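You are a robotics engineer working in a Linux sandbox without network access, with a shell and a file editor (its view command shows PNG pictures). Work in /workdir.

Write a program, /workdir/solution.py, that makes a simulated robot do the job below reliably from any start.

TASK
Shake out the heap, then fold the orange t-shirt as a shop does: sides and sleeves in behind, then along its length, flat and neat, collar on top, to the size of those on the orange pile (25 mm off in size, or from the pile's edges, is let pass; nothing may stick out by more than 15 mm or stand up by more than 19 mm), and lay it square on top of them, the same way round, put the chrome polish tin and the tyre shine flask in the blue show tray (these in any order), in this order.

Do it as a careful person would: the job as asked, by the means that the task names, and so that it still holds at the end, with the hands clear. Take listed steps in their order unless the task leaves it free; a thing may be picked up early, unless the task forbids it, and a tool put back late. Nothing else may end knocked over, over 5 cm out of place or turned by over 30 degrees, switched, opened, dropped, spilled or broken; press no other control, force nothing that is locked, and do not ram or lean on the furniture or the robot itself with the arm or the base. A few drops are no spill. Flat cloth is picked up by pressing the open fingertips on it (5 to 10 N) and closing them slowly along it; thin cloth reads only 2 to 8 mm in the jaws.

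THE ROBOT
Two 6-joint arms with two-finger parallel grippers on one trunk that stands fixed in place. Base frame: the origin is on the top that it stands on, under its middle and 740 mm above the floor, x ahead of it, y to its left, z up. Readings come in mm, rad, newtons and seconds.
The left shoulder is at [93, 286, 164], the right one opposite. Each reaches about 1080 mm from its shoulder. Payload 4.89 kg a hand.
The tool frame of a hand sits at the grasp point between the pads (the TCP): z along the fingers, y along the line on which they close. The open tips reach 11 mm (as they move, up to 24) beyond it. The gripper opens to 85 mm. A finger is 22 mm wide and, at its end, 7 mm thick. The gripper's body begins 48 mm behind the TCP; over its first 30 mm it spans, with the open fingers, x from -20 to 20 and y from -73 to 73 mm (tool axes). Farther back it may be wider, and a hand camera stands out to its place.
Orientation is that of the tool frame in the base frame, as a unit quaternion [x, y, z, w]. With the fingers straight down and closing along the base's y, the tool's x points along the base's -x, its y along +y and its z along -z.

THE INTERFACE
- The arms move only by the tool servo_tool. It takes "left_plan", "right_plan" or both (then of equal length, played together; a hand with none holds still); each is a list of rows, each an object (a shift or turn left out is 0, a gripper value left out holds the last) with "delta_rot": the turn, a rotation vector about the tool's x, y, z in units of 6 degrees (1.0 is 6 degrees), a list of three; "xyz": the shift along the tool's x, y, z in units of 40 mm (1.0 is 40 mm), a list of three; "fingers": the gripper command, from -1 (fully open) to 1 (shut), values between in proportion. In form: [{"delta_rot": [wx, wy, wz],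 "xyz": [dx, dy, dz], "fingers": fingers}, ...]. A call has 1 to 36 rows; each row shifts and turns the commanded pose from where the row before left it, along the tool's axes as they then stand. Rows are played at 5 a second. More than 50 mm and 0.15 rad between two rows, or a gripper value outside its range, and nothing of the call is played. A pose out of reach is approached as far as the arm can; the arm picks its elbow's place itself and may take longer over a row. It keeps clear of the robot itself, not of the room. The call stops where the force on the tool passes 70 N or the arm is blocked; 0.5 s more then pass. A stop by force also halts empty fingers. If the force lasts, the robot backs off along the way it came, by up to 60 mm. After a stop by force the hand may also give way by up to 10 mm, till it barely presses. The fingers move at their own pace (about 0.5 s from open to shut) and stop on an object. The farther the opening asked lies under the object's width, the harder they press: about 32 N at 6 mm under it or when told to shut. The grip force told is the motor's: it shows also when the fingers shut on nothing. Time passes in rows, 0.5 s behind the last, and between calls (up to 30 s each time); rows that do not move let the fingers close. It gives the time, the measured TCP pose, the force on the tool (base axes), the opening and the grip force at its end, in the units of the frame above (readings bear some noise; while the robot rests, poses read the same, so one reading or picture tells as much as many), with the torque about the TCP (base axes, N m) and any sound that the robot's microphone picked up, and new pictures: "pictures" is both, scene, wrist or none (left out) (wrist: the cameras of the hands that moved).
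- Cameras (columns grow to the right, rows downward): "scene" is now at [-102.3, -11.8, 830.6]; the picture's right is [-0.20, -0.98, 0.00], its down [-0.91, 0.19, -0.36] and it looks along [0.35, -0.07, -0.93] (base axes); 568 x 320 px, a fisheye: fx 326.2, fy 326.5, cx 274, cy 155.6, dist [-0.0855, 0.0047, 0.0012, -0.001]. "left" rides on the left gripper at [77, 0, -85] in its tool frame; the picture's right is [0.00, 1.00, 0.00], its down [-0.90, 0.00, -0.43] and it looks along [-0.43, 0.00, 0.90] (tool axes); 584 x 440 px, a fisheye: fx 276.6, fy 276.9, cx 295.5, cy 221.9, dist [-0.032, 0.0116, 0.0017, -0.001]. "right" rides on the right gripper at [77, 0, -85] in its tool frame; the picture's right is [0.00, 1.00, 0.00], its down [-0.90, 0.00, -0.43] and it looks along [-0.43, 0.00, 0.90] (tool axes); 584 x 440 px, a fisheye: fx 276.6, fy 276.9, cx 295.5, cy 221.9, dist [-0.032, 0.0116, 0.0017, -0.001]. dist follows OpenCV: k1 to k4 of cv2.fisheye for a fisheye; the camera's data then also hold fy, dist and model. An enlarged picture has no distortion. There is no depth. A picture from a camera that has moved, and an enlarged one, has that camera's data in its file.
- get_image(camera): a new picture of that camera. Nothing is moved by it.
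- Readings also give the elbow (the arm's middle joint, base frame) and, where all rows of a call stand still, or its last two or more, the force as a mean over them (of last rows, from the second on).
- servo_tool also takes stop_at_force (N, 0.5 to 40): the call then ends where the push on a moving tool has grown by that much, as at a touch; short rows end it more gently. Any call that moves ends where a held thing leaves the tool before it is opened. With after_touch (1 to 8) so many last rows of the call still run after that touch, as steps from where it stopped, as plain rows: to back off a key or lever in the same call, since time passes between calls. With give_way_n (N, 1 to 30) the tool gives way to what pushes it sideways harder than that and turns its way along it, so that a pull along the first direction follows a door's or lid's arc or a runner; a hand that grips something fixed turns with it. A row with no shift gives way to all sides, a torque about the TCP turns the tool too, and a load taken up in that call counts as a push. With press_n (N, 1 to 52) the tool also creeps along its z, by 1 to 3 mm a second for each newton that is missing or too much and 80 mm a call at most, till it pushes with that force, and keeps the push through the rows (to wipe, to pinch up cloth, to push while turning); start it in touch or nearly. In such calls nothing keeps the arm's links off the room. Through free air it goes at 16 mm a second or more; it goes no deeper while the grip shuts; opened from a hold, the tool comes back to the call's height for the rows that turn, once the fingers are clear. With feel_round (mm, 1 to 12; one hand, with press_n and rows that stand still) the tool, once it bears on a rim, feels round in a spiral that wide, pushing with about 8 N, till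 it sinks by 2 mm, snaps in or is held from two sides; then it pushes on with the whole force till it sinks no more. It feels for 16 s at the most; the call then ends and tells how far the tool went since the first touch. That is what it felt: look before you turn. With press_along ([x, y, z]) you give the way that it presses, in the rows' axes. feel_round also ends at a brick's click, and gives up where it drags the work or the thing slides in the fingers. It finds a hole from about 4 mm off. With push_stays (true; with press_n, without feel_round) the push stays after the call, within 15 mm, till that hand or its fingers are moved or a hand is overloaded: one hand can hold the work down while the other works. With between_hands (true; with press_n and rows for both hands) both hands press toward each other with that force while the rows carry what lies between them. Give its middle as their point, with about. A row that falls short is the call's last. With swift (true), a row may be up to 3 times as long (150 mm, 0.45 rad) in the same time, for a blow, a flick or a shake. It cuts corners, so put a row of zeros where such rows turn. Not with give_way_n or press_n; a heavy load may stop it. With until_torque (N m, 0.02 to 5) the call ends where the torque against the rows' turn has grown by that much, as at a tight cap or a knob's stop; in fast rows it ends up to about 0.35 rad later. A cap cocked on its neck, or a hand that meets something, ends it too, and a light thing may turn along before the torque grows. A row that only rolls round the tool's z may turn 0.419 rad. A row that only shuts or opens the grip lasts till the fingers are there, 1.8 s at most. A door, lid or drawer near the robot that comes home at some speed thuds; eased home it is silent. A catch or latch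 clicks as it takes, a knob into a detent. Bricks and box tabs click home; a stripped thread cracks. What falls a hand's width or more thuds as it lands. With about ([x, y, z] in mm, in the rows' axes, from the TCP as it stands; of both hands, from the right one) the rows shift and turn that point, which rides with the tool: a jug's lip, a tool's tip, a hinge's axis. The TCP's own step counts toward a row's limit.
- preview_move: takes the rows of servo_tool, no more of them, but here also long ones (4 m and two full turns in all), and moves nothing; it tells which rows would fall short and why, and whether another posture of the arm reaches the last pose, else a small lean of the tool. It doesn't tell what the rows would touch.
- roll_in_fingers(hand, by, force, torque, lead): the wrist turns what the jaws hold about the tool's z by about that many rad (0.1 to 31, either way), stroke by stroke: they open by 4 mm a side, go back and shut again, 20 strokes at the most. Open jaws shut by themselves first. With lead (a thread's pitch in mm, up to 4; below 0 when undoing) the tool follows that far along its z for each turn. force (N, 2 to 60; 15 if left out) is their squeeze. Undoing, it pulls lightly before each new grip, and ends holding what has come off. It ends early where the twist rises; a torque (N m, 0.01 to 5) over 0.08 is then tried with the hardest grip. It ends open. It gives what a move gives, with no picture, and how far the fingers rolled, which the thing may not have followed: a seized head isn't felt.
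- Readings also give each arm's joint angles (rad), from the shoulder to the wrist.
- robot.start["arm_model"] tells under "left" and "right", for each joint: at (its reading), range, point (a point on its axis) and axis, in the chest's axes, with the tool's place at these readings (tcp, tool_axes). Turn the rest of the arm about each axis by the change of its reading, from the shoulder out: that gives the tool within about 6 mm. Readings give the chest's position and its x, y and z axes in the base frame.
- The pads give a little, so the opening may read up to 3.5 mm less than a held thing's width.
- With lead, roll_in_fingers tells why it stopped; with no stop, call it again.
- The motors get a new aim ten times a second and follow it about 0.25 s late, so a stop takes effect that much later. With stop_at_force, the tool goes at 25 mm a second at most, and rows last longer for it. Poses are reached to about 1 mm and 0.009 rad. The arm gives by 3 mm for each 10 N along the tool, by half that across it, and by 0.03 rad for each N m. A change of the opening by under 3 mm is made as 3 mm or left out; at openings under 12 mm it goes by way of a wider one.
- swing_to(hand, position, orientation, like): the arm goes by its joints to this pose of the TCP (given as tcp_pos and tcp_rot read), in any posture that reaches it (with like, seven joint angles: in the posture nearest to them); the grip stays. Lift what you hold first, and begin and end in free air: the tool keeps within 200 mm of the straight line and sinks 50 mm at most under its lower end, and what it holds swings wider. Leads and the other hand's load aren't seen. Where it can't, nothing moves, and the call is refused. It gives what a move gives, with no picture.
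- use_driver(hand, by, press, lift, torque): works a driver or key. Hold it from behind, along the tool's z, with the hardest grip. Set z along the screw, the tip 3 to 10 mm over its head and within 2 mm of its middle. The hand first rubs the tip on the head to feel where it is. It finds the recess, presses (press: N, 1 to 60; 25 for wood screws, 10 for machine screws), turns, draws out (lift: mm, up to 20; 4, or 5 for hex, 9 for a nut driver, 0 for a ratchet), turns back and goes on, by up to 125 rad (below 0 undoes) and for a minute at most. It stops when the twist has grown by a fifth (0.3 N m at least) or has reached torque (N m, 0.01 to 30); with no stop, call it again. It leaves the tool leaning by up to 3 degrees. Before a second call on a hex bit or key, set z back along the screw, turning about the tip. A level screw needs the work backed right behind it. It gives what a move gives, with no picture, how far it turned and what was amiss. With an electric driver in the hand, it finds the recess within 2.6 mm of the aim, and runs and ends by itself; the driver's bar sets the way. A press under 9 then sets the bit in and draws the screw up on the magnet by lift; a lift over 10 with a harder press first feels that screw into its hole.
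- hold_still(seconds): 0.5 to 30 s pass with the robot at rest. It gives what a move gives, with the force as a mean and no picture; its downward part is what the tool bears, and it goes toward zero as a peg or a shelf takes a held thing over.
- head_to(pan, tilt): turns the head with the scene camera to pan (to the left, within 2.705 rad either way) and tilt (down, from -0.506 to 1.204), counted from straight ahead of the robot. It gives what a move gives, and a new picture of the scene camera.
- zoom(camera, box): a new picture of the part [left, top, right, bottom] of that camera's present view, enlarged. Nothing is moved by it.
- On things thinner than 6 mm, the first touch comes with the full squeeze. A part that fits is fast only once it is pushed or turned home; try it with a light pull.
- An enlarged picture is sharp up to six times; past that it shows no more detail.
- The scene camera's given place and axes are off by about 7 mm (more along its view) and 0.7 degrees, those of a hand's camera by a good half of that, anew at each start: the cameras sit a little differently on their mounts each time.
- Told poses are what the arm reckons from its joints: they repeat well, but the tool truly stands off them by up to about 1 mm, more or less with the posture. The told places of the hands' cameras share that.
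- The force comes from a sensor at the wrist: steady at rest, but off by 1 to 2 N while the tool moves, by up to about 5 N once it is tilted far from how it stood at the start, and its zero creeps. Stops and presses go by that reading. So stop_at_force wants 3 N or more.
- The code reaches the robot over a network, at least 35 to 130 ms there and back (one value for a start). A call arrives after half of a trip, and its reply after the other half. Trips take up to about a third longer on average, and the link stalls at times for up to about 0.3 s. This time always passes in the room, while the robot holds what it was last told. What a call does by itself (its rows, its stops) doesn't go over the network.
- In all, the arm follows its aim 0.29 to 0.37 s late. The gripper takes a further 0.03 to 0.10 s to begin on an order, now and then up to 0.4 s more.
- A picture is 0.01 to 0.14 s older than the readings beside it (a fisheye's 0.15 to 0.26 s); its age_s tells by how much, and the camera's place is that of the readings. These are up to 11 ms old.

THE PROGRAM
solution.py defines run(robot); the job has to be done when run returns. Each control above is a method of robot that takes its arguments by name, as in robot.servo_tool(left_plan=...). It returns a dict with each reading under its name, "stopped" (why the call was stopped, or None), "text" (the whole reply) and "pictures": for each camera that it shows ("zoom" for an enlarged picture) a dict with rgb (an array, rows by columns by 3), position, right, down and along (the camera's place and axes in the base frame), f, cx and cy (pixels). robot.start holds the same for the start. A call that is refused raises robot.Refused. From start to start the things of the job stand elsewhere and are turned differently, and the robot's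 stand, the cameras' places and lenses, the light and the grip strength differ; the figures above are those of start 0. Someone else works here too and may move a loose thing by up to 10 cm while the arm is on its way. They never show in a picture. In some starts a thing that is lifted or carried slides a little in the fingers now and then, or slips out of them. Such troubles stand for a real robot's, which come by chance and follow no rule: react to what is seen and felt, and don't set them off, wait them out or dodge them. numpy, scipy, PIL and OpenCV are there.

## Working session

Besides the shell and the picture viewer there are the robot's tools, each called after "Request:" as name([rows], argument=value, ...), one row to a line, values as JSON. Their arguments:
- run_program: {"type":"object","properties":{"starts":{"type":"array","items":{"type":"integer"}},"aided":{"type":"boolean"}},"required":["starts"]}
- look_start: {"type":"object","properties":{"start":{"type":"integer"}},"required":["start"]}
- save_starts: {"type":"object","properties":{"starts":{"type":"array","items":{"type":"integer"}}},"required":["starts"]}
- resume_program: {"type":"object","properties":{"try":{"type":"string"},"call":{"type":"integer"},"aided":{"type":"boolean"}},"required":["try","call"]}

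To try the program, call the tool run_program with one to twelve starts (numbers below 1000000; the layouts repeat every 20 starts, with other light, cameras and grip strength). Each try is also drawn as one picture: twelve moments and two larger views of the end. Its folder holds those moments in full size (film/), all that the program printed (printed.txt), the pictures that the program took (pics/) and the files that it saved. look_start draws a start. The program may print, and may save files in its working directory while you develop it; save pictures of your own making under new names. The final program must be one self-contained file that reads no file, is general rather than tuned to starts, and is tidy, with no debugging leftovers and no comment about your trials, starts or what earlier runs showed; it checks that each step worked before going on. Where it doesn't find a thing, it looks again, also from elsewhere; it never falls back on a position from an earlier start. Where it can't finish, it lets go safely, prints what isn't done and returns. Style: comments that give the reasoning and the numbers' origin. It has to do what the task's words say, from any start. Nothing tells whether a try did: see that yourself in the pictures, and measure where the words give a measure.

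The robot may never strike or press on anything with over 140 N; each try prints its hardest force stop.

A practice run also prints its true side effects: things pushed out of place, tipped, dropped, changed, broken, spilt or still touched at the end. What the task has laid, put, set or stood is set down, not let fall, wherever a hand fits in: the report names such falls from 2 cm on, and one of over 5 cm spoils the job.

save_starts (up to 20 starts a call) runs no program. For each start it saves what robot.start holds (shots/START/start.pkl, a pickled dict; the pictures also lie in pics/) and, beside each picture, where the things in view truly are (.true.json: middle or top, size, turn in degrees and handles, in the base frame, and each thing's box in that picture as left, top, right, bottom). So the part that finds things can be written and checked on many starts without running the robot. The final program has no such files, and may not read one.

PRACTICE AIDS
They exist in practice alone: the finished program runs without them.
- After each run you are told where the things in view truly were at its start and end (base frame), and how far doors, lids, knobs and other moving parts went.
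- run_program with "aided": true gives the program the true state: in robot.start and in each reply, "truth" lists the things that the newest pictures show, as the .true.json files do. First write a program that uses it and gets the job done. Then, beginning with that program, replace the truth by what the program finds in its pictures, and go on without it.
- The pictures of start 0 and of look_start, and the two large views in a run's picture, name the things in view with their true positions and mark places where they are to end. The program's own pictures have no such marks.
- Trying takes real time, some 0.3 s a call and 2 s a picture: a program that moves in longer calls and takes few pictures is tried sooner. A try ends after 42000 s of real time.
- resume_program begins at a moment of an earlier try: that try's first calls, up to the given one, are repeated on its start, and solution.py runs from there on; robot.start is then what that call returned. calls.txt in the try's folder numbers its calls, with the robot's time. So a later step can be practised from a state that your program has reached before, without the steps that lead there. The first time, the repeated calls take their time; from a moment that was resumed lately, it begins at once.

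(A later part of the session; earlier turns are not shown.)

```bash
cd /workdir && cat w/p1.py
```

```text
"""Folds a heaped t-shirt onto the pile of folded ones, then puts the tin and the flask in the tray.

Lengths are in mm and angles in rad. All places are in the bench's axes: u runs along the bench,
away from the robot, v across it to the left, z up from its top.

The shirt is handled in short actions. Each ends with the shirt lying free, and a picture from
above then decides on the next one, so a slip or a poor fold is simply met by an earlier action:

  heap -> diagonal -> face down, far side folded -> strip -> packet -> turned round -> on the pile
"""
import cv2
import numpy as np
from scipy.spatial.transform import Rotation

L, R = "left", "right"
DEG = np.pi / 180
UP = np.array([0.0, 0.0, 1.0])
TO_BENCH = Rotation.from_rotvec(-45 * DEG * UP)  # the robot is mounted at 45 degrees to its bench
FINGERS_DOWN = Rotation.from_quat([0, 1, 0, 0])

# The arms, from robot.start["arm_model"]: where their feet stand, the shoulder's height, the length
# of upper arm plus forearm, and the wrist's offsets (behind the TCP, sideways, along the last link).
FOOT = {L: np.array([339.0, 255.0]), R: np.array([-255.0, -339.0])}
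SHOULDER_Z, ARM_LENGTH, WRIST_BACK, WRIST_SIDE, WRIST_LINK = 164, 817, 242, 134, 100
MAX_STRETCH = 0.985  # of ARM_LENGTH; the elbow's stop is just beyond
# An arm's own foot and shoulder keep its fingertips this far from their axis: on the bench, and above them.
FOOT_CLEARANCE, SHOULDER_CLEARANCE = 140, 105
OPEN, FINGER, FINGER_WIDTH = 85, 7, 22


class Trouble(Exception):
    """An action did not work out. The hands let go and the scene is looked at again."""


def vec(*values):
    return np.array(values, float)


def norm(a):
    return np.linalg.norm(a, axis=-1)


def unit(a):
    return a / norm(a)


def heading(angle):
    return vec(np.cos(angle), np.sin(angle))


def angle_of(d):
    return np.arctan2(d[1], d[0])


def left_of(d):
    return vec(-d[1], d[0])


def right_of(d):
    return vec(d[1], -d[0])


def wrap(angle, period=2 * np.pi):
    return (angle + period / 2) % period - period / 2


# ------------------------------------------------------------------------------------------ arms

def tip_reach(gap):
    """How far the fingertips stand beyond the TCP: they swing on 57 mm links, from 11 to 24 mm."""
    return np.sqrt(57 ** 2 - (gap / 2 - 5.5) ** 2) - 32.7


def tilt(lean):
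    """The turn that makes downward fingers point towards `lean`, by as many rad as it is long."""
    return Rotation.from_rotvec([lean[1], -lean[0], 0])


class Pose:
    """A hand, told by the point between its fingertips, since that is what holds the cloth.

    yaw is the way the hand's camera faces; the jaws close across it. gap None keeps the opening.
    """

    def __init__(self, at, z, yaw, lean=(0, 0), gap=None):
        self.at, self.z, self.yaw, self.lean, self.gap = vec(*at), z, yaw, vec(*lean), gap

    @classmethod
    def of(cls, tips, rotation, near_yaw=0):
        along = rotation.apply(UP)
        lean = along[:2] / max(norm(along[:2]), 1e-9) * np.arccos(np.clip(-along[2], -1, 1))
        facing = (tilt(lean).inv() * rotation).apply([-1, 0, 0])
        return cls(tips[:2], tips[2], near_yaw + wrap(angle_of(facing) - near_yaw), lean)

    @property
    def tips(self):
        return vec(*self.at, self.z)

    @property
    def rotation(self):
        return tilt(self.lean) * Rotation.from_rotvec(self.yaw * UP) * FINGERS_DOWN

    def but(self, **changes):
        return Pose(**{**vars(self), **changes})

    def turned(self, rotvec):
        """Turned about the fingertips."""
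        return Pose.of(self.tips, Rotation.from_rotvec(rotvec) * self.rotation, self.yaw).but(gap=self.gap)

    def towards(self, other, share):
        return Pose(*(getattr(self, k) + share * (getattr(other, k) - getattr(self, k))
                      for k in ("at", "z", "yaw", "lean")))


def arm_stretch(hand, tcp, along):
    """How far the arm is stretched (1 is straight), and its wrist's distance from its foot's axis."""
    wrist = tcp - WRIST_BACK * along - vec(*FOOT[hand], SHOULDER_Z)
    radius = norm(wrist[..., :2])
    offset = np.arcsin(WRIST_SIDE / np.maximum(radius, WRIST_SIDE))
    swing = np.arctan2(wrist[..., 1], wrist[..., 0]) + (offset if hand == L else -offset)
    side = np.stack([-np.sin(swing), np.cos(swing), 0 * swing], -1)
    link = np.cross(along, side)
    forearm_end = wrist - WRIST_LINK * link / (norm(link)[..., None] + 1e-9)
    return np.sqrt(np.maximum(norm(forearm_end) ** 2 - WRIST_SIDE ** 2, 0)) / ARM_LENGTH, radius


def within_reach(hand, pose, gap):
    """The TCP and rotation for a pose, leaned about the fingertips as little as the arm needs."""
    outward = unit(pose.at - FOOT[hand])
    angles = np.arange(-100, 101) * DEG
    turns = Rotation.from_rotvec(np.outer(angles, [outward[1], -outward[0], 0]))
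    along = turns.apply(pose.rotation.apply(UP))
    tcp = pose.tips - tip_reach(gap) * along
    stretch, radius = arm_stretch(hand, tcp, along)
    # Near the bench the wrist must stay 268 mm from the foot's axis to clear the shoulder, above it 240.
    least_radius = np.interp(pose.z, [80, 180], [268, 240])
    excess = np.maximum(stretch - MAX_STRETCH, 0) * ARM_LENGTH + np.maximum(least_radius - radius, 0)
    best = int(np.argmin(excess + np.abs(angles) + 1e3 * (along[:, 2] > 0.05)))
    return tcp[best], turns[best] * pose.rotation


def resting(hand, pose, height):
    """The pose raised or lowered till the lowest corner of its fingertips is at that height."""
    rise_x, rise_y, _ = np.abs(within_reach(hand, pose.but(z=height + 10), pose.gap)[1].as_matrix()[2])
    return pose.but(z=height + FINGER_WIDTH / 2 * rise_x + (pose.gap / 2 + FINGER) * rise_y)


class Arms:
    """Turns waypoints into rows of servo_tool, and keeps the newest readings."""

    def __init__(self, robot):
        self.robot, self.state = robot, robot.start
        self.asked = {hand: self.gap(hand) for hand in (L, R)}

    def gap(self, hand):
        return min(self.state[hand + "_grip_width"], OPEN)

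    def push(self, hand):
        """The upward force on the hand. Its zero creeps, so only differences count."""
        return self.state[hand + "_contact_force"][2]

    def moment(self, hand):
        return TO_BENCH.apply(self.state[hand + "_moment"])

    def tool(self, hand):
        return (TO_BENCH.apply(self.state[hand + "_tcp_pos"]),
                TO_BENCH * Rotation.from_quat(self.state[hand + "_tcp_rot"]))

    def pose(self, hand):
        tcp, rotation = self.tool(hand)
        joints = self.state[hand + "_joint angles"]
        # The first and last joint tell on which turn the yaw is, so that no move winds the wrist up.
        rough_yaw = (joints[0] - joints[-1]) * (1 if hand == R else -1) - 45 * DEG
        return Pose.of(tcp + tip_reach(self.asked[hand]) * rotation.apply(UP), rotation, rough_yaw)

    def rows(self, ways, steps):
        """The rows for each hand, evenly paced within each leg, and the leg that each row belongs to."""
        last = {hand: self.tool(hand) for hand in ways}
        start = {hand: self.pose(hand) for hand in ways}
        gaps = dict(self.asked)
        plans, legs = {hand: [] for hand in ways}, []
        for leg, step in enumerate(steps):
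            goal = {hand: way[min(leg, len(way) - 1)] for hand, way in ways.items()}
            before = dict(gaps)
            gaps.update({hand: g.gap for hand, g in goal.items() if g.gap is not None})

            def tool_at(hand, share):
                gap = before[hand] + share * (gaps[hand] - before[hand])
                return within_reach(hand, start[hand].towards(goal[hand], share), gap)

            turn = np.clip(step / 340, 0.14, 0.42)  # just under the limits of plain and swift rows
            shares, effort = np.linspace(0, 1, 13), np.zeros(13)
            for hand in ways:
                tools = [last[hand]] + [tool_at(hand, s) for s in shares[1:]]
                for i, (a, b) in enumerate(zip(tools, tools[1:]), 1):
                    effort[i] = max(effort[i], norm(b[0] - a[0]) / step, (a[1].inv() * b[1]).magnitude() / turn, 1e-6)
            count = int(np.ceil(effort.sum()))
            for share in np.interp(np.arange(1, count + 1) / count, np.cumsum(effort) / effort.sum(), shares):
                moves = {}
                for hand in ways:
                    (p0, r0), (p1, r1) = last[hand], tool_at(hand, share)
                    moves[hand] = (p1 - p0, (r0.inv() * r1).as_rotvec(), r0)
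                    last[hand] = p1, r1
                # The lean for reach can set in abruptly; such a row is cut up to stay within the limits.
                limit = 3 if step > 50 else 1
                parts = int(max(max(norm(d) / 49.5, norm(w) / 0.149) for d, w, _ in moves.values()) / limit) + 1
                for part in range(parts):
                    legs.append(leg)
                    for hand, (shift, spin, r0) in moves.items():
                        axes = r0 * Rotation.from_rotvec(spin * part / parts)
                        row = {"xyz": (axes.inv().apply(shift) / parts / 40).tolist(),
                               "delta_rot": (spin / parts / (6 * DEG)).tolist()}
                        if goal[hand].gap is not None:
                            row["fingers"] = float(1 - 2 * goal[hand].gap / OPEN)
                        plans[hand].append(row)
            start = goal
        return plans, legs

    def move(self, ways, step=48, **options):
        """Plays the hands' lists of poses together. step is the mm per row, one for all legs or one each."""
        count = max(map(len, ways.values()))
        steps = list(np.broadcast_to(step, count))
        plans, legs = self.rows(ways, steps)
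        if max(steps) > 50:
            options["swift"] = True
        for first in range(0, len(legs), 36):
            part = {hand: plan[first:first + 36] for hand, plan in plans.items()}
            self.state = self.robot.servo_tool(**{hand + "_plan": rows for hand, rows in part.items()}, **options)
            short = [int(text.split()[1].strip(",")) for key, text in self.state.items() if "out of reach" in key]
            for hand, rows in part.items():
                for row in rows[:min(short, default=36)]:
                    self.asked[hand] = (1 - row["fingers"]) * OPEN / 2 if "fingers" in row else self.asked[hand]
            if self.state["stopped"]:
                self.asked.update({hand: self.gap(hand) for hand in ways})
                if "stop_at_force" in options:
                    return
                raise Trouble("a move was stopped: " + self.state["stopped"])
            if short:
                # A row that falls short ends the call. A waypoint may be skipped, the goal may not.
                leg = legs[first + min(short) - 1] + 1
                if leg < count:
                    rest = {hand: way[min(leg, len(way) - 1):] for hand, way in ways.items()}
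                    return self.move(rest, steps[leg:], **{k: v for k, v in options.items() if k != "swift"})
                if any(norm(self.pose(hand).tips - way[-1].tips) > 15 for hand, way in ways.items()):
                    raise Trouble("a hand can't get to its goal")
```

```bash
cd /workdir && cat w/p2.py
```

```text
# -------------------------------------------------------------------------------------- pictures

# The shirt lying flat, measured from above: x across from its middle, y from the hem.
HALF_WIDTH, HALF_SPAN, LENGTH = 229, 352, 667  # to the side seam, to the sleeve's tip, to the collar's points
COLLAR_WIDTH, NECK_DEPTH = 152, 23  # between the collar's points
PILE_WIDTH, PILE_LENGTH, PILE_TOP = 286, 372, 39
FOLD_X = PILE_WIDTH / 2
TRAY_TOP, TRAY_FLOOR, BOARD_TOP = 30, 4, 10
TIN_WIDTH, TIN_HEIGHT = 52, 36
FLASK_WIDTH, FLASK_DEPTH, FLASK_SHOULDER, FLASK_HEIGHT = 44, 30, 85, 103


class Box:
    """A rectangle on the bench. `axis` runs along its length."""

    def __init__(self, middle, axis, width, length):
        self.middle, self.axis, self.width, self.length = middle, axis, width, length
        self.across = right_of(axis)

    @classmethod
    def around(cls, points):
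        middle, (a, b), degrees = cv2.minAreaRect(points.astype(np.float32))
        axis = heading(degrees * DEG) if a > b else left_of(heading(degrees * DEG))
        return cls(vec(*middle), axis if axis[1] > 0 else -axis, min(a, b), max(a, b))

    def point(self, x, y):
        return self.middle + x * self.across + y * self.axis

    def corners(self, margin=0):
        x, y = self.width / 2 + margin, self.length / 2 + margin
        return np.array([self.point(x, y), self.point(-x, y), self.point(-x, -y), self.point(x, -y)])

    def outside(self, points):
        """How far points lie outside; negative within."""
        d = points - self.middle
        return np.maximum(np.abs(d @ self.across) - self.width / 2, np.abs(d @ self.axis) - self.length / 2)


class Picture:
    """An enlarged picture of a hand's camera; those have no distortion."""

    def __init__(self, picture, shift):
        self.rgb, self.f, self.centre = picture["rgb"], picture["f"], vec(picture["cx"], picture["cy"])
        self.position = TO_BENCH.apply(picture["position"]) + shift
        self.axes = TO_BENCH.apply([picture[k] for k in ("right", "down", "along")])

    def pixels(self, points):
        d = (points - self.position) @ self.axes.T
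        return self.centre + self.f * d[..., :2] / np.maximum(d[..., 2:], 1)

    def seen_on(self, points, z, plane):
        """Where points at height z appear on a map of another plane."""
        eye = self.position
        return eye[:2] + (points - eye[:2]) * (eye[2] - plane) / (eye[2] - z)


class Map:
    """A picture redrawn to scale on the level plane at height z, its colours relative to the grey bench."""

    def __init__(self, picture, z, low, high, cell=1.5):
        self.picture, self.z, self.low, self.cell = picture, z, vec(*low), cell
        self.places = np.stack(np.meshgrid(*(np.arange(a, b, cell) for a, b in zip(low, high))), -1)
        pixels = picture.pixels(np.dstack([self.places, np.full(self.places.shape[:2], z)])).astype(np.float32)
        rgb = cv2.GaussianBlur(cv2.remap(picture.rgb, pixels, None, cv2.INTER_LINEAR), (3, 3), 0) + 1.0
        whole = picture.rgb[::4, ::4].reshape(-1, 3) + 1.0
        green, blue = whole[:, 1] / whole[:, 0], whole[:, 2] / whole[:, 0]
        grey = whole[(green > 0.84) & (blue > 0.68) & (blue < 1.3) & (whole[:, 0] > 70)]
        self.rgb = rgb / (np.median(grey, 0) if len(grey) else 128)
        self.seen = rgb.sum(-1) > 4
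        self.green, self.blue = self.rgb[..., 1] / self.rgb[..., 0], self.rgb[..., 2] / self.rgb[..., 0]

    def cells(self, points):
        return np.round((points - self.low) / self.cell).astype(np.int32)

    def disc(self, diameter):
        return cv2.getStructuringElement(cv2.MORPH_ELLIPSE, (int(diameter / self.cell) | 1,) * 2)

    def is_plain(self):
        return (np.abs(self.green - 1) < 0.08) & (np.abs(self.blue - 1) < 0.17) & self.seen

    def is_blue(self):
        return (self.blue > 1.8) & (self.blue > 1.25 * self.green)

    def is_green(self):
        return (self.green > 1.3) & (self.green > 1.3 * self.blue)

    def is_wood(self):
        return (self.green > 0.7) & (self.green < 0.92) & (self.blue > 0.35) & (self.blue < 0.75)

    def is_orange(self):
        # The cloth has green/red 0.48, and 0.69 where it blurs half into the bench. Parts of the
        # wooden floor reach that too, so the looser test only counts right beside plain cloth.
        sure = cv2.morphologyEx(np.uint8((self.green < 0.6) & (self.blue < 0.42)), cv2.MORPH_OPEN, self.disc(7))
        return (self.green < 0.69) & (self.blue < 0.55) & (cv2.dilate(sure, self.disc(13)) > 0)

    def blobs(self, mask, least_area, bridge=3):
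        """The patches of a mask, largest first, with holes filled and gaps up to `bridge` closed."""
        mask = cv2.morphologyEx(np.uint8(mask), cv2.MORPH_CLOSE, self.disc(bridge))
        mask = cv2.morphologyEx(mask, cv2.MORPH_OPEN, self.disc(5))
        contours, _ = cv2.findContours(mask, cv2.RETR_EXTERNAL, cv2.CHAIN_APPROX_NONE)
        contours = [c for c in contours if cv2.contourArea(c) * self.cell ** 2 > least_area]
        return [Blob(self, c) for c in sorted(contours, key=cv2.contourArea, reverse=True)]

    def hidden_by(self, box, height):
        """The cells that a thing of that height covers in this picture."""
        corners = box.corners(8)
        seen = np.vstack([self.picture.seen_on(corners, z, self.z) for z in (0, height)])
        mask = np.zeros(self.seen.shape, np.uint8)
        return cv2.fillConvexPoly(mask, cv2.convexHull(self.cells(seen)), 1) > 0


class Blob:
    """A patch on a map."""

    def __init__(self, chart, contour):
        self.map = chart
        self.mask = cv2.drawContours(np.zeros(chart.seen.shape, np.uint8), [contour], -1, 1, -1) > 0
        self.outline = chart.low + contour[:, 0] * chart.cell
        self.points = chart.places[self.mask]
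        self.middle, self.area = self.points.mean(0), len(self.points) * chart.cell ** 2
        self.box = Box.around(self.outline)
        self.fill = self.area / (self.box.width * self.box.length)

    def extreme(self, direction):
        return self.outline[np.argmax(self.outline @ direction)]

    def edge(self, start, direction):
        """Where the patch ends on the line through `start`, going along `direction`."""
        d = self.outline - start
        along = (d @ direction)[np.abs(d @ left_of(direction)) < 3]
        if not len(along):
            raise Trouble("the shirt's outline is not where it should be")
        return start + along.max() * direction

    def inward(self, point):
        """The direction from a point of the outline into the patch."""
        return unit(self.points[norm(self.points - point) < 45].mean(0) - point)

    def print_middle(self):
        """The middle of the white print, which is on the shirt's front; None if it doesn't show."""
        white = self.mask & (self.map.green > 0.8) & (self.map.rgb[..., 1] > 0.95)
        white &= cv2.erode(np.uint8(self.mask), self.map.disc(25)) > 0
        # Its white parts cover about 5000 mm^2.
        return self.map.places[white].mean(0) if white.sum() * self.map.cell ** 2 > 2500 else None

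    def walk(self, start, distance, direction):
        """The point of the outline at that distance from `start`, on the side that `direction` tells."""
        ring = self.outline[np.abs(norm(self.outline - start) - distance) < 2]
        if not len(ring):
            raise Trouble("the shirt's outline is not where it should be")
        return ring[np.argmax(ring @ direction)]

    def collar(self):
        """The middle between the collar's points and the way it faces: the hull bridges the neck there."""
        hull = cv2.convexHull(self.outline.astype(np.float32))[:, 0].astype(float)
        found = []
        for a, b in zip(hull, np.roll(hull, 1, 0)):
            top, axis = (a + b) / 2, left_of(unit(b - a))
            axis = axis * np.sign((top - self.middle) @ axis)
            if abs(norm(b - a) - COLLAR_WIDTH) < 30 and unit(top - self.middle) @ axis > 0.9:
                found.append((abs((top - self.edge(top, axis)) @ axis - NECK_DEPTH), top, axis))
        misfit, *collar = min(found, key=lambda entry: entry[0], default=[np.inf])
        return collar if misfit < 14 else None


def bench_edges(chart):
    """v of the bench's right and left edge: the widest band in which its grey shows."""
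    share = chart.is_plain()[:, np.abs(chart.places[0, :, 0] - 560) < 220].mean(1)
    ends = np.flatnonzero(np.diff(np.r_[0, share > 0.12, 0])).reshape(-1, 2)
    if not len(ends):
        raise Trouble("the bench is not in view")
    return chart.low[1] + ends[np.argmax(np.diff(ends)), :] * chart.cell


def as_diagonal(shirt):
    """Grips for lay_face_down and the shirt's axis at the first, if it lies as lay_diagonal leaves it.

    The sleeve that hung free then lies flat at the near left, its top edge running away from the robot.
    """
    corner, cuff = shirt.extreme(vec(0, -1)), shirt.extreme(vec(-1, 1))
    if norm(shirt.outline - cuff).max() < 400:
        return None
    # From the sleeve's tip it is 254 to where the side fold meets the shoulder, at 34 degrees to the hem.
    shoulder = shirt.walk(cuff, 254, vec(1, 1))
    top_edge = unit(shoulder - cuff)
    axis = heading(angle_of(top_edge) + 56 * DEG)
    bulge = (shirt.edge((cuff + shoulder) / 2, left_of(top_edge)) - cuff) @ left_of(top_edge)
    square = norm(shirt.edge(cuff + 25 * top_edge, right_of(top_edge)) - cuff)
    # The cuff is 135 wide with the armpit's notch behind it.
    if abs(angle_of(top_edge)) < 40 * DEG and abs(bulge - 5) < 17 and square > 90 and 400 < norm(shoulder - corner) < 650:
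        return shoulder - 20 * axis, corner + 18 * shirt.inward(corner), axis
    return None


def as_flat(shirt, top, axis):
    """The same grips on a shirt that lies either face up, if its near half is spread out."""
    across = right_of(axis)
    corner = shirt.extreme(-across - 1.5 * axis)
    side, hem = (unit(shirt.walk(corner, 150, way) - corner) for way in (axis, across))
    # With one side folded in it still covers 250000 mm^2, and its collar's middle is 705 from a hem corner.
    if axis[1] < 0.8 or shirt.area < 215000 or not 630 < norm(top - corner) < 735 or abs(side @ hem) > 0.4:
        return None
    shoulder = shirt.edge(top - FOLD_X * across, axis)
    return shoulder - 20 * axis, corner + 18 * shirt.inward(corner), axis


def as_half_folded(shirt, top, axis):
    """A point of the far fold, its direction, and the near sleeve's tip and hem corner, if all lie right."""
    for _ in range(2):
        fold = np.array([shirt.edge(top - y * axis, right_of(axis)) for y in np.linspace(70, 570, 9)])
        axis = unit(fold[:4].mean(0) - fold[5:].mean(0))
    across = right_of(axis)
    tip, corner = shirt.extreme(-across), shirt.extreme(-across - 1.5 * axis)
    places = (np.array([fold.mean(0), tip, corner]) - top) @ across
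    if np.ptp(fold @ across) < 35 and np.abs(places - (FOLD_X, -HALF_SPAN, -HALF_WIDTH)).max() < 40:
        return fold.mean(0), axis, tip, corner
    return None


def as_folded(shirt, axis):
    """The rectangle of a shirt whose sides are folded in, and how far its outline strays from it."""
    for _ in range(2):
        along = (shirt.outline - shirt.middle) @ axis
        # The shoulders slope for the top 35 mm, and the other end's corners are rounded.
        stations = shirt.middle + np.outer(np.linspace(along.min() + 40, along.max() - 65, 9), axis)
        sides = [np.array([shirt.edge(s, side * right_of(axis)) for s in stations]) for side in (-1, 1)]
        centres = np.mean(sides, 0)
        axis = unit(centres[5:].mean(0) - centres[:4].mean(0))
    middle, across = centres.mean(0), right_of(axis)
    bottom = np.mean([shirt.edge(middle + x * across, -axis) for x in np.linspace(-80, 80, 5)], 0) @ axis
    top = (shirt.outline @ axis).max()
    box = Box(middle + ((top + bottom) / 2 - middle @ axis) * axis, axis, norm(sides[1] - sides[0]).mean(), top - bottom)
    return box, max(np.abs(box.outside(np.vstack(sides))).max(), box.outside(shirt.outline).max())


def find_tray(picture, near):
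    chart = Map(picture, TRAY_TOP, near - 250, near + 250)
    return next((b.box for b in chart.blobs(chart.is_blue(), 1.5e4, 9) if 110 < b.box.width < 160), None)


def find_flask(picture, near):
    """The flask's green shoulders. Its sides show as well unless the camera is right above it."""
    chart = Map(picture, BOARD_TOP + FLASK_SHOULDER, near - 250, near + 250, 1)
    return next((b.box for b in chart.blobs(chart.is_green(), 500, 25)), None)


def find_tin(picture, near):
    """The tin's lid mirrors the room, so it is known by its round rim rather than by a colour."""
    chart = Map(picture, BOARD_TOP + TIN_HEIGHT, near - 250, near + 250, 1)
    shade = cv2.GaussianBlur(np.log(chart.rgb), (0, 0), 1)
    slope_v, slope_u = np.gradient(shade, axis=(0, 1))
    rim = []
    for d in heading(np.arange(0, 360, 10) * DEG).T:
        outward, sideways = (np.abs(slope_u * a + slope_v * b).max(-1) for a, b in (d, left_of(d)))
        edge = cv2.dilate(np.clip((outward - sideways) / 0.03, 0, 1), chart.disc(3))
        rim.append(np.roll(edge, -np.round(TIN_WIDTH / 2 * d[::-1]).astype(int), (0, 1)))
    score = cv2.GaussianBlur(np.mean(rim, 0), (0, 0), 1)
    best = np.unravel_index(np.argmax(score), score.shape)
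    # All of the rim has to show: the flask and the tray's corners make up as much as 0.87 of a circle.
    return Box(chart.places[best], vec(0, 1), TIN_WIDTH, TIN_WIDTH) if score[best] > 0.9 else None
```

```bash
cd /workdir && cat w/p3.py | head -330
```

```text
# ----------------------------------------------------------------------------------------- grips

ACROSS_SHIRT = {L: -90 * DEG, R: 90 * DEG}  # yaws that close the jaws along u, with the cameras turned outward
SIDES = {L: 1, R: -1}  # the left hand takes the far side of a folded shirt
STRIP_THICKNESS, PACKET_THICKNESS = 7, 14  # 4 and 8 sheets, as they read in the jaws
PIN_INSET = 36


def pinch(hand, at, yaw, gap):
    """The poses, from open to shut, that gather a ridge of cloth between the fingertips."""
    lean = Pose.of(vec(*at, 0), within_reach(hand, Pose(at, 0, yaw), gap)[1]).lean
    if norm(lean) > 0.5 * DEG:
        # Both tips must bear on the cloth, so a hand that has to lean closes across its lean.
        outward = angle_of(at - FOOT[hand])
        yaw, lean = outward, unit(lean) * (norm(lean) + 3 * DEG)
        at = at + unit(lean) * 11 * min(1, norm(lean) / 0.3)
    # Two sheets lie 3.4 high, and 2 deeper makes the 7 N that the pinch wants.
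    return [resting(hand, Pose(at, 0, yaw, lean, gap * share), 1.4) for share in (1, 0.7, 0.4, 0, 0)]


def scoop(hand, edge, inward, yaw, thickness, floor=0, inset=PIN_INSET):
    """The poses that take a folded edge with all its layers.

    The inner fingertip pins the cloth while the outer one sweeps along the floor and in under it.
    """
    poses = []
    for gap in np.linspace(inset + 22, thickness, 5):
        # Leaning further, the wrist would come down to the height of the flask.
        lean = min(np.arcsin(thickness / (gap + FINGER)), 27 * DEG)
        at = edge + inward * (inset - (gap + FINGER) / 2 * np.cos(lean))
        poses.append(resting(hand, Pose(at, 0, yaw, lean * inward, gap), floor - 1.5))
    return poses + [poses[-1].but(gap=0)]


# ------------------------------------------------------------------------------------------- job

VIEW = [146, 0, 446, 300]  # the part of a hand's picture that the fingers leave free
CAMERA_BEHIND = 77
OVERVIEW = Pose((460, -130), 620, 0)  # from here the left camera sees the bench's whole width
PARKED = Pose((60, -480), 390, 45 * DEG)  # here the right arm is out of that view

SIDE_SPAN = 600  # from the shoulder's grip to the hem corner's
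HEM_FLAP_BACK = 55
FOLD_WIDTH = 296
HEM_TRAVEL = 245
TURN_FORCE, TURN_LAG = 15, 0.04
ROLL_OVER = 185
CARRY_BEYOND_HEM = 25
FOOT_FROM_EDGE = 130
CARRY_REACH = 1050
MOST_ACTIONS = 30


class Job:
    def __init__(self, robot):
        self.robot, self.arms = robot, Arms(robot)
        self.shift = np.zeros(3)

    # ---- looking

    def picture(self, hand):
        self.robot.hold_still(seconds=0.5)  # a picture is up to 0.26 s old
        zoom = self.robot.zoom(camera=hand, box=VIEW)["pictures"]["zoom"]
        return Picture(zoom, self.shift * (hand == L))

    def withdraw(self, left):
        """Lifts both hands, parks the right one and brings the left one to a pose."""
        now = {hand: self.arms.pose(hand) for hand in (L, R)}
        ways = {hand: [pose.but(z=max(pose.z, 190), gap=OPEN)] for hand, pose in now.items()}
        ways[L] += [left.but(z=min(left.z, max(now[L].z, 390))), left]
        ways[R] += [PARKED.but(at=(250, -480), z=340)] * int(norm(now[R].at - PARKED.at) > 250) + [PARKED]
        self.arms.move(ways, 140)

    def survey(self):
        """Finds the bench's edges, the pile, and the free lane between it and the things by the robot."""
        self.withdraw(OVERVIEW)
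        ahead = self.picture(L)
        # Turned half round about itself, the camera errs the opposite way, which reveals its error.
        self.arms.move({L: [OVERVIEW.but(at=2 * ahead.position[:2] - OVERVIEW.at, yaw=-180 * DEG)]}, 140)
        behind = self.picture(L)
        a, b = (np.float32(np.log(Map(p, 10, (180 + m, -480 + m), (680 - m, 60 - m), 1).blue))
                for p, m in ((ahead, 25), (behind, 0)))
        self.shift = (vec(*cv2.minMaxLoc(cv2.matchTemplate(b, a, cv2.TM_CCOEFF_NORMED))[3], 25) - 25) / 2
        ahead.position += self.shift
        behind.position -= self.shift

        self.right_edge, self.left_edge = bench_edges(Map(ahead, 0, (200, -600), (900, 450)))
        chart = Map(behind, BOARD_TOP, (0, self.right_edge + 8), (400, 60))
        trays, boards = chart.blobs(chart.is_blue(), 5000), chart.blobs(chart.is_wood(), 3000)
        chart = Map(ahead, PILE_TOP, (400, self.right_edge), (1100, self.left_edge))
        orange = chart.blobs(chart.is_orange(), 3e4)
        if not (trays and boards and orange):
            raise Trouble("the tray, the board or the pile is not in view")
        self.things_end = max(blob.outline[:, 0].max() for blob in trays + boards)
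        self.tray, self.board = trays[0].box, Box.around(np.vstack([blob.outline for blob in boards]))
        self.home = self.pile = self.find_pile(max(orange, key=lambda blob: blob.middle[0]).middle)
        self.lane = (self.things_end + self.home.corners()[:, 0].min()) / 2

    def find_pile(self, near, top=PILE_TOP, beside=None):
        """The pile seen from right above, where none of its sides show. `beside` is a box to ignore."""
        for _ in range(3):
            self.withdraw(Pose(near + vec(CAMERA_BEHIND - 60, 0), 440, 0))
            chart = Map(self.picture(L), top, near - 300, near + 300)
            mask = chart.is_orange() & ~(chart.hidden_by(beside, PILE_TOP) if beside else False)
            for blob in chart.blobs(mask, 5e4)[:1]:
                box = blob.box
                if norm(box.middle - near) < 45 and abs(box.length - PILE_LENGTH) < 60:
                    self.pile_seen = blob
                    axis = max(box.axis, box.across, -box.across, key=lambda d: d[1])
                    return Box(box.middle, axis, PILE_WIDTH, PILE_LENGTH)
                near = box.middle
        raise Trouble("the pile can't be made out")

    def find_shirt(self):
        for side in (0, -120, 120):
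            self.withdraw(OVERVIEW.but(at=OVERVIEW.at + vec(0, side)))
            chart = Map(self.picture(L), 8, (90, self.right_edge + 2), (940, self.left_edge - 2))
            for shirt in chart.blobs(chart.is_orange() & ~chart.hidden_by(self.pile, PILE_TOP), 1.5e4, 9):
                return shirt
        raise Trouble("the shirt is not on the bench")

    # ---- taking hold of cloth and letting go

    def take(self, grips, force=7):
        """Comes down with open fingers, corrects the height by the force felt, and closes."""
        arms = self.arms
        ways = {}
        for hand, (first, *_) in grips.items():
            now = arms.pose(hand)
            halfway = now.towards(first, 0.6).but(z=max(0.6 * now.z, 200), gap=first.gap)
            ways[hand] = [halfway, first.but(z=first.z + 120), first.but(z=first.z + 55)]
        arms.move(ways, [140, 140, 70])
        free = {hand: arms.push(hand) for hand in grips}
        arms.move({hand: [poses[0].but(z=poses[0].z + 15), poses[0]] for hand, poses in grips.items()}, [45, 20])
        closing = {}
        for hand, poses in grips.items():
            # The arm gives 0.3 mm for each N.
            rise = np.clip(0.3 * (arms.push(hand) - free[hand] - force), -2.5, 12)
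            offset = arms.pose(hand).z - poses[0].z + rise
            closing[hand] = [pose.but(z=pose.z + offset) for pose in poses]
        arms.move(closing)
        for hand in grips:
            if arms.gap(hand) < 1.2:
                raise Trouble(f"the {hand} hand caught no cloth")

    def lay(self, ways, opening, step=48):
        """Follows the ways, then goes through each hand's opening poses and lifts clear."""
        count = len(ways[L])
        ways = {hand: ways[hand] + poses + [poses[-1].but(z=poses[-1].z + 45)] for hand, poses in opening.items()}
        self.arms.move(ways, list(np.broadcast_to(step, count)) + [48] * (len(ways[L]) - count))

    def lay_pinched(self, ways, step=48):
        ends = {hand: way[-1] for hand, way in ways.items()}
        self.lay(ways, {hand: [end.but(z=end.z + dz, gap=40) for dz in (1, 2, 4)] for hand, end in ends.items()}, step)

    def put_down(self):
        """After a mishap: lays whatever cloth is still held into the lane, and opens both hands."""
        arms = self.arms
        now = {hand: arms.pose(hand) for hand in (L, R)}
        held = [pose for hand, pose in now.items() if arms.asked[hand] < 20 and arms.gap(hand) > 1.2]
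        if held and max(pose.z for pose in held) > 60:
            # Both hands shift alike, so that they don't pull against each other.
            shift = vec(self.lane, self.right_edge + 280) - np.mean([pose.at for pose in held], 0)
            ways = {hand: [pose.but(z=max(pose.z, 300)), OVERVIEW if hand == L else PARKED] for hand, pose in now.items()}
            ways.update({hand: [pose.but(z=max(pose.z, 300))] * 2 + [pose.but(at=pose.at + shift, z=z) for z in (300, 30)]
                         for hand, pose in now.items() if pose in held})
            try:
                arms.move(ways, 80)
            except Trouble as trouble:
                print("Letting go here, since", trouble)
        arms.move({hand: [arms.pose(hand).but(gap=50)] * 2 for hand in (L, R)})

    # ---- from the heap to the flat shirt

    def shake_out(self, shirt):
        """Hangs the shirt from its most outlying tip, shakes it and takes its lowest corner too."""
        outline = shirt.outline
        free = (self.pile.outside(outline) > 50) & (norm(outline - FOOT[L]) > 160) & (outline[:, 0] > self.things_end + 30)
        tip = outline[np.argmax(norm(outline - shirt.middle) * free)]
        inward = shirt.inward(tip)
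        # The hand always faces the cloth, so that it hangs the same way round each time.
        midway = angle_of(tip - FOOT[L]) + 14 * DEG  # the yaw at the middle of the wrist's range
        yaw = midway + np.clip(wrap(angle_of(inward) - midway), -165 * DEG, 165 * DEG)
        self.take({L: pinch(L, tip + 18 * inward, yaw, 70)}, 6)

        # Its diagonal is 777 long, so at 860 it hangs free.
        spot = vec(self.lane + 15, self.right_edge + 250)
        high = Pose(spot, 860, ACROSS_SHIRT[L], 60 * DEG * unit(spot - FOOT[L]))
        low = high.but(z=770)
        foot, line = vec(self.lane - 45, self.right_edge + FOOT_FROM_EDGE), heading(77 * DEG)
        left = [self.arms.pose(L).but(z=180), high.but(z=580, lean=(0, 0)), high] + [low, low, high, high] * 2
        left += [Pose(foot, z, high.yaw) for z in (830, 765)]
        # Lowered at 45 degrees, the cloth is laid down from its lowest corner on without being dragged.
        left += [Pose(foot + s * line, 765 - s, high.yaw) for s in (120, 260, 450)]
        above = Pose(foot + 20 * line, 240, angle_of(line))
        waiting = above.but(at=foot - vec(260, 40), z=330)
        right = [PARKED] * (len(left) - 3) + [waiting, waiting.towards(above, 0.3), above]
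        self.arms.move({L: left, R: right}, [100, 100, 100] + [120] * 8 + [100, 70, 70, 70, 70])

        chart = Map(self.picture(R), 5, (foot[0] - 150, self.right_edge + 2), foot + vec(190, 280))
        for tail in chart.blobs(chart.is_orange(), 1500, 9)[:1]:
            corner = tail.extreme(-line)
            self.take({R: pinch(R, corner + 18 * tail.inward(corner), angle_of(line), 60)})
            # A shirt that hung shorter than its diagonal has touched down later.
            return self.lay_diagonal(735 - max((corner - foot) @ line - 80, 0))
        raise Trouble("the shirt's lowest corner is not in view")

    def lay_diagonal(self, span):
        """Held by a sleeve and the opposite hem corner, the other sleeve hangs lowest and is laid out flat."""
        lane, edge = self.lane, self.right_edge
        hang, onward = vec(max(lane - 420, 115), min(edge + 418, -62)), heading(-70 * DEG)
        stages = [  # the right hand's place and height; from it to the left hand: angle, share of the span
            (self.arms.pose(R).at, 260, 75, 0.75), ((lane - 255, edge + 180), 540, 47, 0.9), (hang, 520, 20, 1),
            (hang - 20 * onward, 450, 20, 1), (hang + 220 * onward, 210, 20, 1),
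            ((lane - 150, edge + 110), 110, 33, 0.65), ((lane - 110, edge + 50), 12, 43, 0.46)]
        right = [Pose(at, z, 35 * DEG) for at, z, _, _ in stages]
        left = [Pose(at + span * share * heading(degrees * DEG), z, -145 * DEG) for at, z, degrees, share in stages]
        left[0], left[-1] = left[0].but(z=420, yaw=-110 * DEG), left[-1].but(z=22)
        self.lay_pinched({L: left, R: right}, [80, 80, 80, 55, 55, 55, 55])

    def far_fold_site(self):
        """Where the far fold is to lie: its hem end and its direction."""
        def drawback(site):
            hem, axis = site
            across = right_of(axis)
            top_edge = hem + np.linspace(LENGTH * axis - 219 * across, 490 * axis - 495 * across, 15)
            clashes = (25 - self.pile.outside(hem + np.outer(np.arange(0, 640, 10), axis)).min(),
                       self.things_end + 25 - (hem - (FOLD_X + HALF_WIDTH) * across)[0],
                       88 - norm(top_edge - FOOT[L]).min())
            overhang = self.right_edge + 38 - hem[1] + max((FOLD_X + HALF_WIDTH) * across[1], 0)
            # The further out, the less of the near sleeve comes to lie on the tray.
            return 10 * np.maximum(clashes, 0).sum() + abs(overhang) + 300 * abs(axis[0]) - 0.2 * hem[0]

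        # The right hand reaches out to u = 730 at the hem.
        return min(((vec(u, self.right_edge + dv), heading(degrees * DEG)) for u in range(560, 731, 10)
                    for dv in range(-60, 61, 10) for degrees in range(84, 99, 2)), key=drawback)

    def lay_face_down(self, shoulder, corner, shoulder_axis):
        """Hangs the shirt from one side and lays it down away from the robot, which turns it over.

        The left hand holds it on the fold line, so that sleeve hangs in by itself and comes to lie on top.
        """
        self.take({L: pinch(L, shoulder, angle_of(-shoulder_axis), 45), R: pinch(R, corner, ACROSS_SHIRT[R], 45)})
        hem, axis = self.far_fold_site()
        across = right_of(axis)
        # The lower sleeve hangs 120 below the body. It touches down first, further in, and so lies outward.
        stages = [  # of the left hand and of the right one: how far beyond the fold, how high
            (-330, 470, -330, 540), (-520, 520, -390, 590), (-520, 485, -390, 555), (-390, 385, -385, 458),
            (-300, 300, -297, 372), (-180, 185, -180, 258), (-30, 35, 5, 95), (-5, 14, -15, 62), (0, 10, -HEM_FLAP_BACK, 16)]
        ways = {L: [self.arms.pose(L).but(z=170)], R: [self.arms.pose(R).but(z=210)]}
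        for left_x, left_z, right_x, right_z in stages:
            length = np.sqrt(SIDE_SPAN ** 2 - (left_x - right_x) ** 2 - (left_z - right_z) ** 2)
            left = hem + left_x * across + (14 + length) * axis
            # Both hands give way to the right while the left one passes its own foot.
            give = vec(0, min(FOOT[L][1] - 112 + 0.45 * max(left[0] - 370, 0) - left[1], 0))
            ways[L].append(Pose(left + give, left_z, angle_of(-axis)))
            ways[R].append(Pose(hem + right_x * across + 14 * axis + give, right_z, angle_of(axis)))
        self.lay_pinched(ways, [80, 80, 70, 20, 48, 48, 48, 48, 35, 30])

    # ---- folding

    def fold_side(self, shirt, fold, axis, tip, corner):
        """Turns the near side over like a page, by its sleeve's tip and its hem corner."""
        across = right_of(axis)
        # Where the sleeve's tip lies by the tray, it is taken further along its top edge.
        along_top = tip + 18 * shirt.inward(tip) + np.outer(np.arange(0, 70, 5), 0.8 * across + 0.6 * axis)
        grips = {L: max(along_top, key=lambda at: min(self.tray.outside(at), 32)), R: corner + 18 * shirt.inward(corner)}
        grips[R] += max(self.right_edge + 18 - grips[R][1], 0) * axis
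        self.take({hand: pinch(hand, at, ACROSS_SHIRT[hand] + angle_of(across), 45) for hand, at in grips.items()})
        ways = {}
        for hand, at in grips.items():
            radius = (fold - at) @ across - FOLD_WIDTH
            # The arc is flatter than a circle, so that it doesn't lift the body.
            ways[hand] = [Pose(at + radius * (1 - np.cos(a)) * across, 3 + 0.75 * radius * np.sin(a) + 10 * a / np.pi,
                               ACROSS_SHIRT[hand] + angle_of(across), -25 * DEG * a / np.pi * across)
                          for a in np.linspace(0, np.pi, 7)[1:]]
        self.lay(ways, {hand: [way[-1].but(z=way[-1].z + dz, gap=35) for dz in (3, 6, 10)] for hand, way in ways.items()})

    def slide_shirt(self, axis, places, turns):
        """Presses the left hand's open fingers on the cloth, which holds to them better than to the bench."""
        arms = self.arms
        midway = angle_of(places[0] - FOOT[L]) + 14 * DEG  # the yaw at the middle of the wrist's range
        yaw = midway + wrap(angle_of(axis) + turns[-1] / 2 - midway, np.pi) - turns[-1] / 2
        down = Pose(places[0], 9, yaw, gap=OPEN)
        arms.move({L: [down.but(z=160), down.but(z=70)]}, [140, 70])
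        free, free_moment = arms.push(L), arms.moment(L)
        arms.move({L: [down.but(z=25), down]}, [45, 20])
        for _ in range(3):
            force, moment = arms.push(L) - free, (arms.moment(L) - free_moment) @ vec(*heading(yaw), 0)
            # The fingers stand 46 mm from the middle. Each has to bear a quarter at least, or the cloth pivots.
            if abs(force - TURN_FORCE) < 5 and abs(moment) < 0.023 * force:
                break
            now = arms.pose(L).turned(0.04 * moment * vec(*heading(yaw), 0))
            arms.move({L: [now.but(z=now.z + 0.3 * (force - TURN_FORCE))] * 2})
        now = arms.pose(L)
        way = [now.turned(turn * UP).but(at=at, yaw=now.yaw + turn) for at, turn in zip(places, turns)]
        arms.move({L: way[1:] + [way[-1].but(z=now.z + 20), way[-1].but(z=90)]}, [40] * len(way) + [48])

    def fold_hem(self, shirt, strip):
        """Turns the hem end over onto the back, after drawing the strip clear of the left arm by it."""
        axis, across = strip.axis, strip.across
        edges = {hand: shirt.edge(strip.point(side * (strip.width / 2 - 42), 0), -axis) for hand, side in SIDES.items()}
        lacking = self.right_edge + 28 - min(edge[1] for edge in edges.values())
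        if lacking > 0:  # the outer fingers need that much of the bench
            at = strip.point(0, strip.length / 2 - 260)
            return self.slide_shirt(axis, [at, at + (lacking + max(LENGTH - strip.length, 0) + 12) * axis], [0, 0])
        grips = {hand: scoop(hand, edges[hand], axis, angle_of(across) - np.pi * (hand == L), STRIP_THICKNESS, inset=32)
                 for hand in (L, R)}
        self.take(grips, 5)
        # Leaning back, the right wrist must stay right of v = -30 to clear the left upper arm.
        back = np.clip((-55 - edges[R][1] - HEM_TRAVEL) / WRIST_BACK / DEG, 0, 30)
        stages = [  # how far towards the collar, how high; the lean that way, and the lean that keeps the wrists apart
            (-50, 60, 27, 0), (-230, 130, 20, 0), (-120, 180, 10, 0), (70, 180, -back / 3, 4),
            (HEM_TRAVEL - 55, 120, -back, 6), (HEM_TRAVEL, 35, -back, 7)]
        ways = {hand: [held.but(at=held.at + y * axis, z=z, lean=(lean * axis - SIDES[hand] * apart * across) * DEG)
                       for y, z, lean, apart in stages] for hand, (*_, held) in grips.items()}
        self.lay(ways, {hand: [way[-1].but(at=way[-1].at + y * axis, z=z, gap=35) for y, z in ((0, 37), (5, 40), (15, 50))]
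                        for hand, way in ways.items()})

    def turn_packet(self, packet):
        """Turns its collar to the right, so that turning it over brings the collar to the left, like the pile's."""
        # Its rounded corners sweep a circle of 228. They may hang over the bench's edge for a moment.
        home = vec(self.things_end + 228, self.right_edge + 215)
        sites = [home - vec(0, dv) for dv in range(-30, 60, 5)]
        site = next((site for site in sites if self.pile.outside(site + 228 * heading(np.arange(0, 2, 0.05)).T).min() > 5), sites[-1])
        turn = wrap(-90 * DEG - angle_of(packet.axis) + 30 * DEG) - 30 * DEG
        turns = np.linspace(0, turn * (1 + TURN_LAG), int(abs(turn) / (33 * DEG)) + 2)
        self.slide_shirt(packet.axis, [packet.middle] + [site] * len(turns) + [home], [0, *turns, turns[-1]])
```

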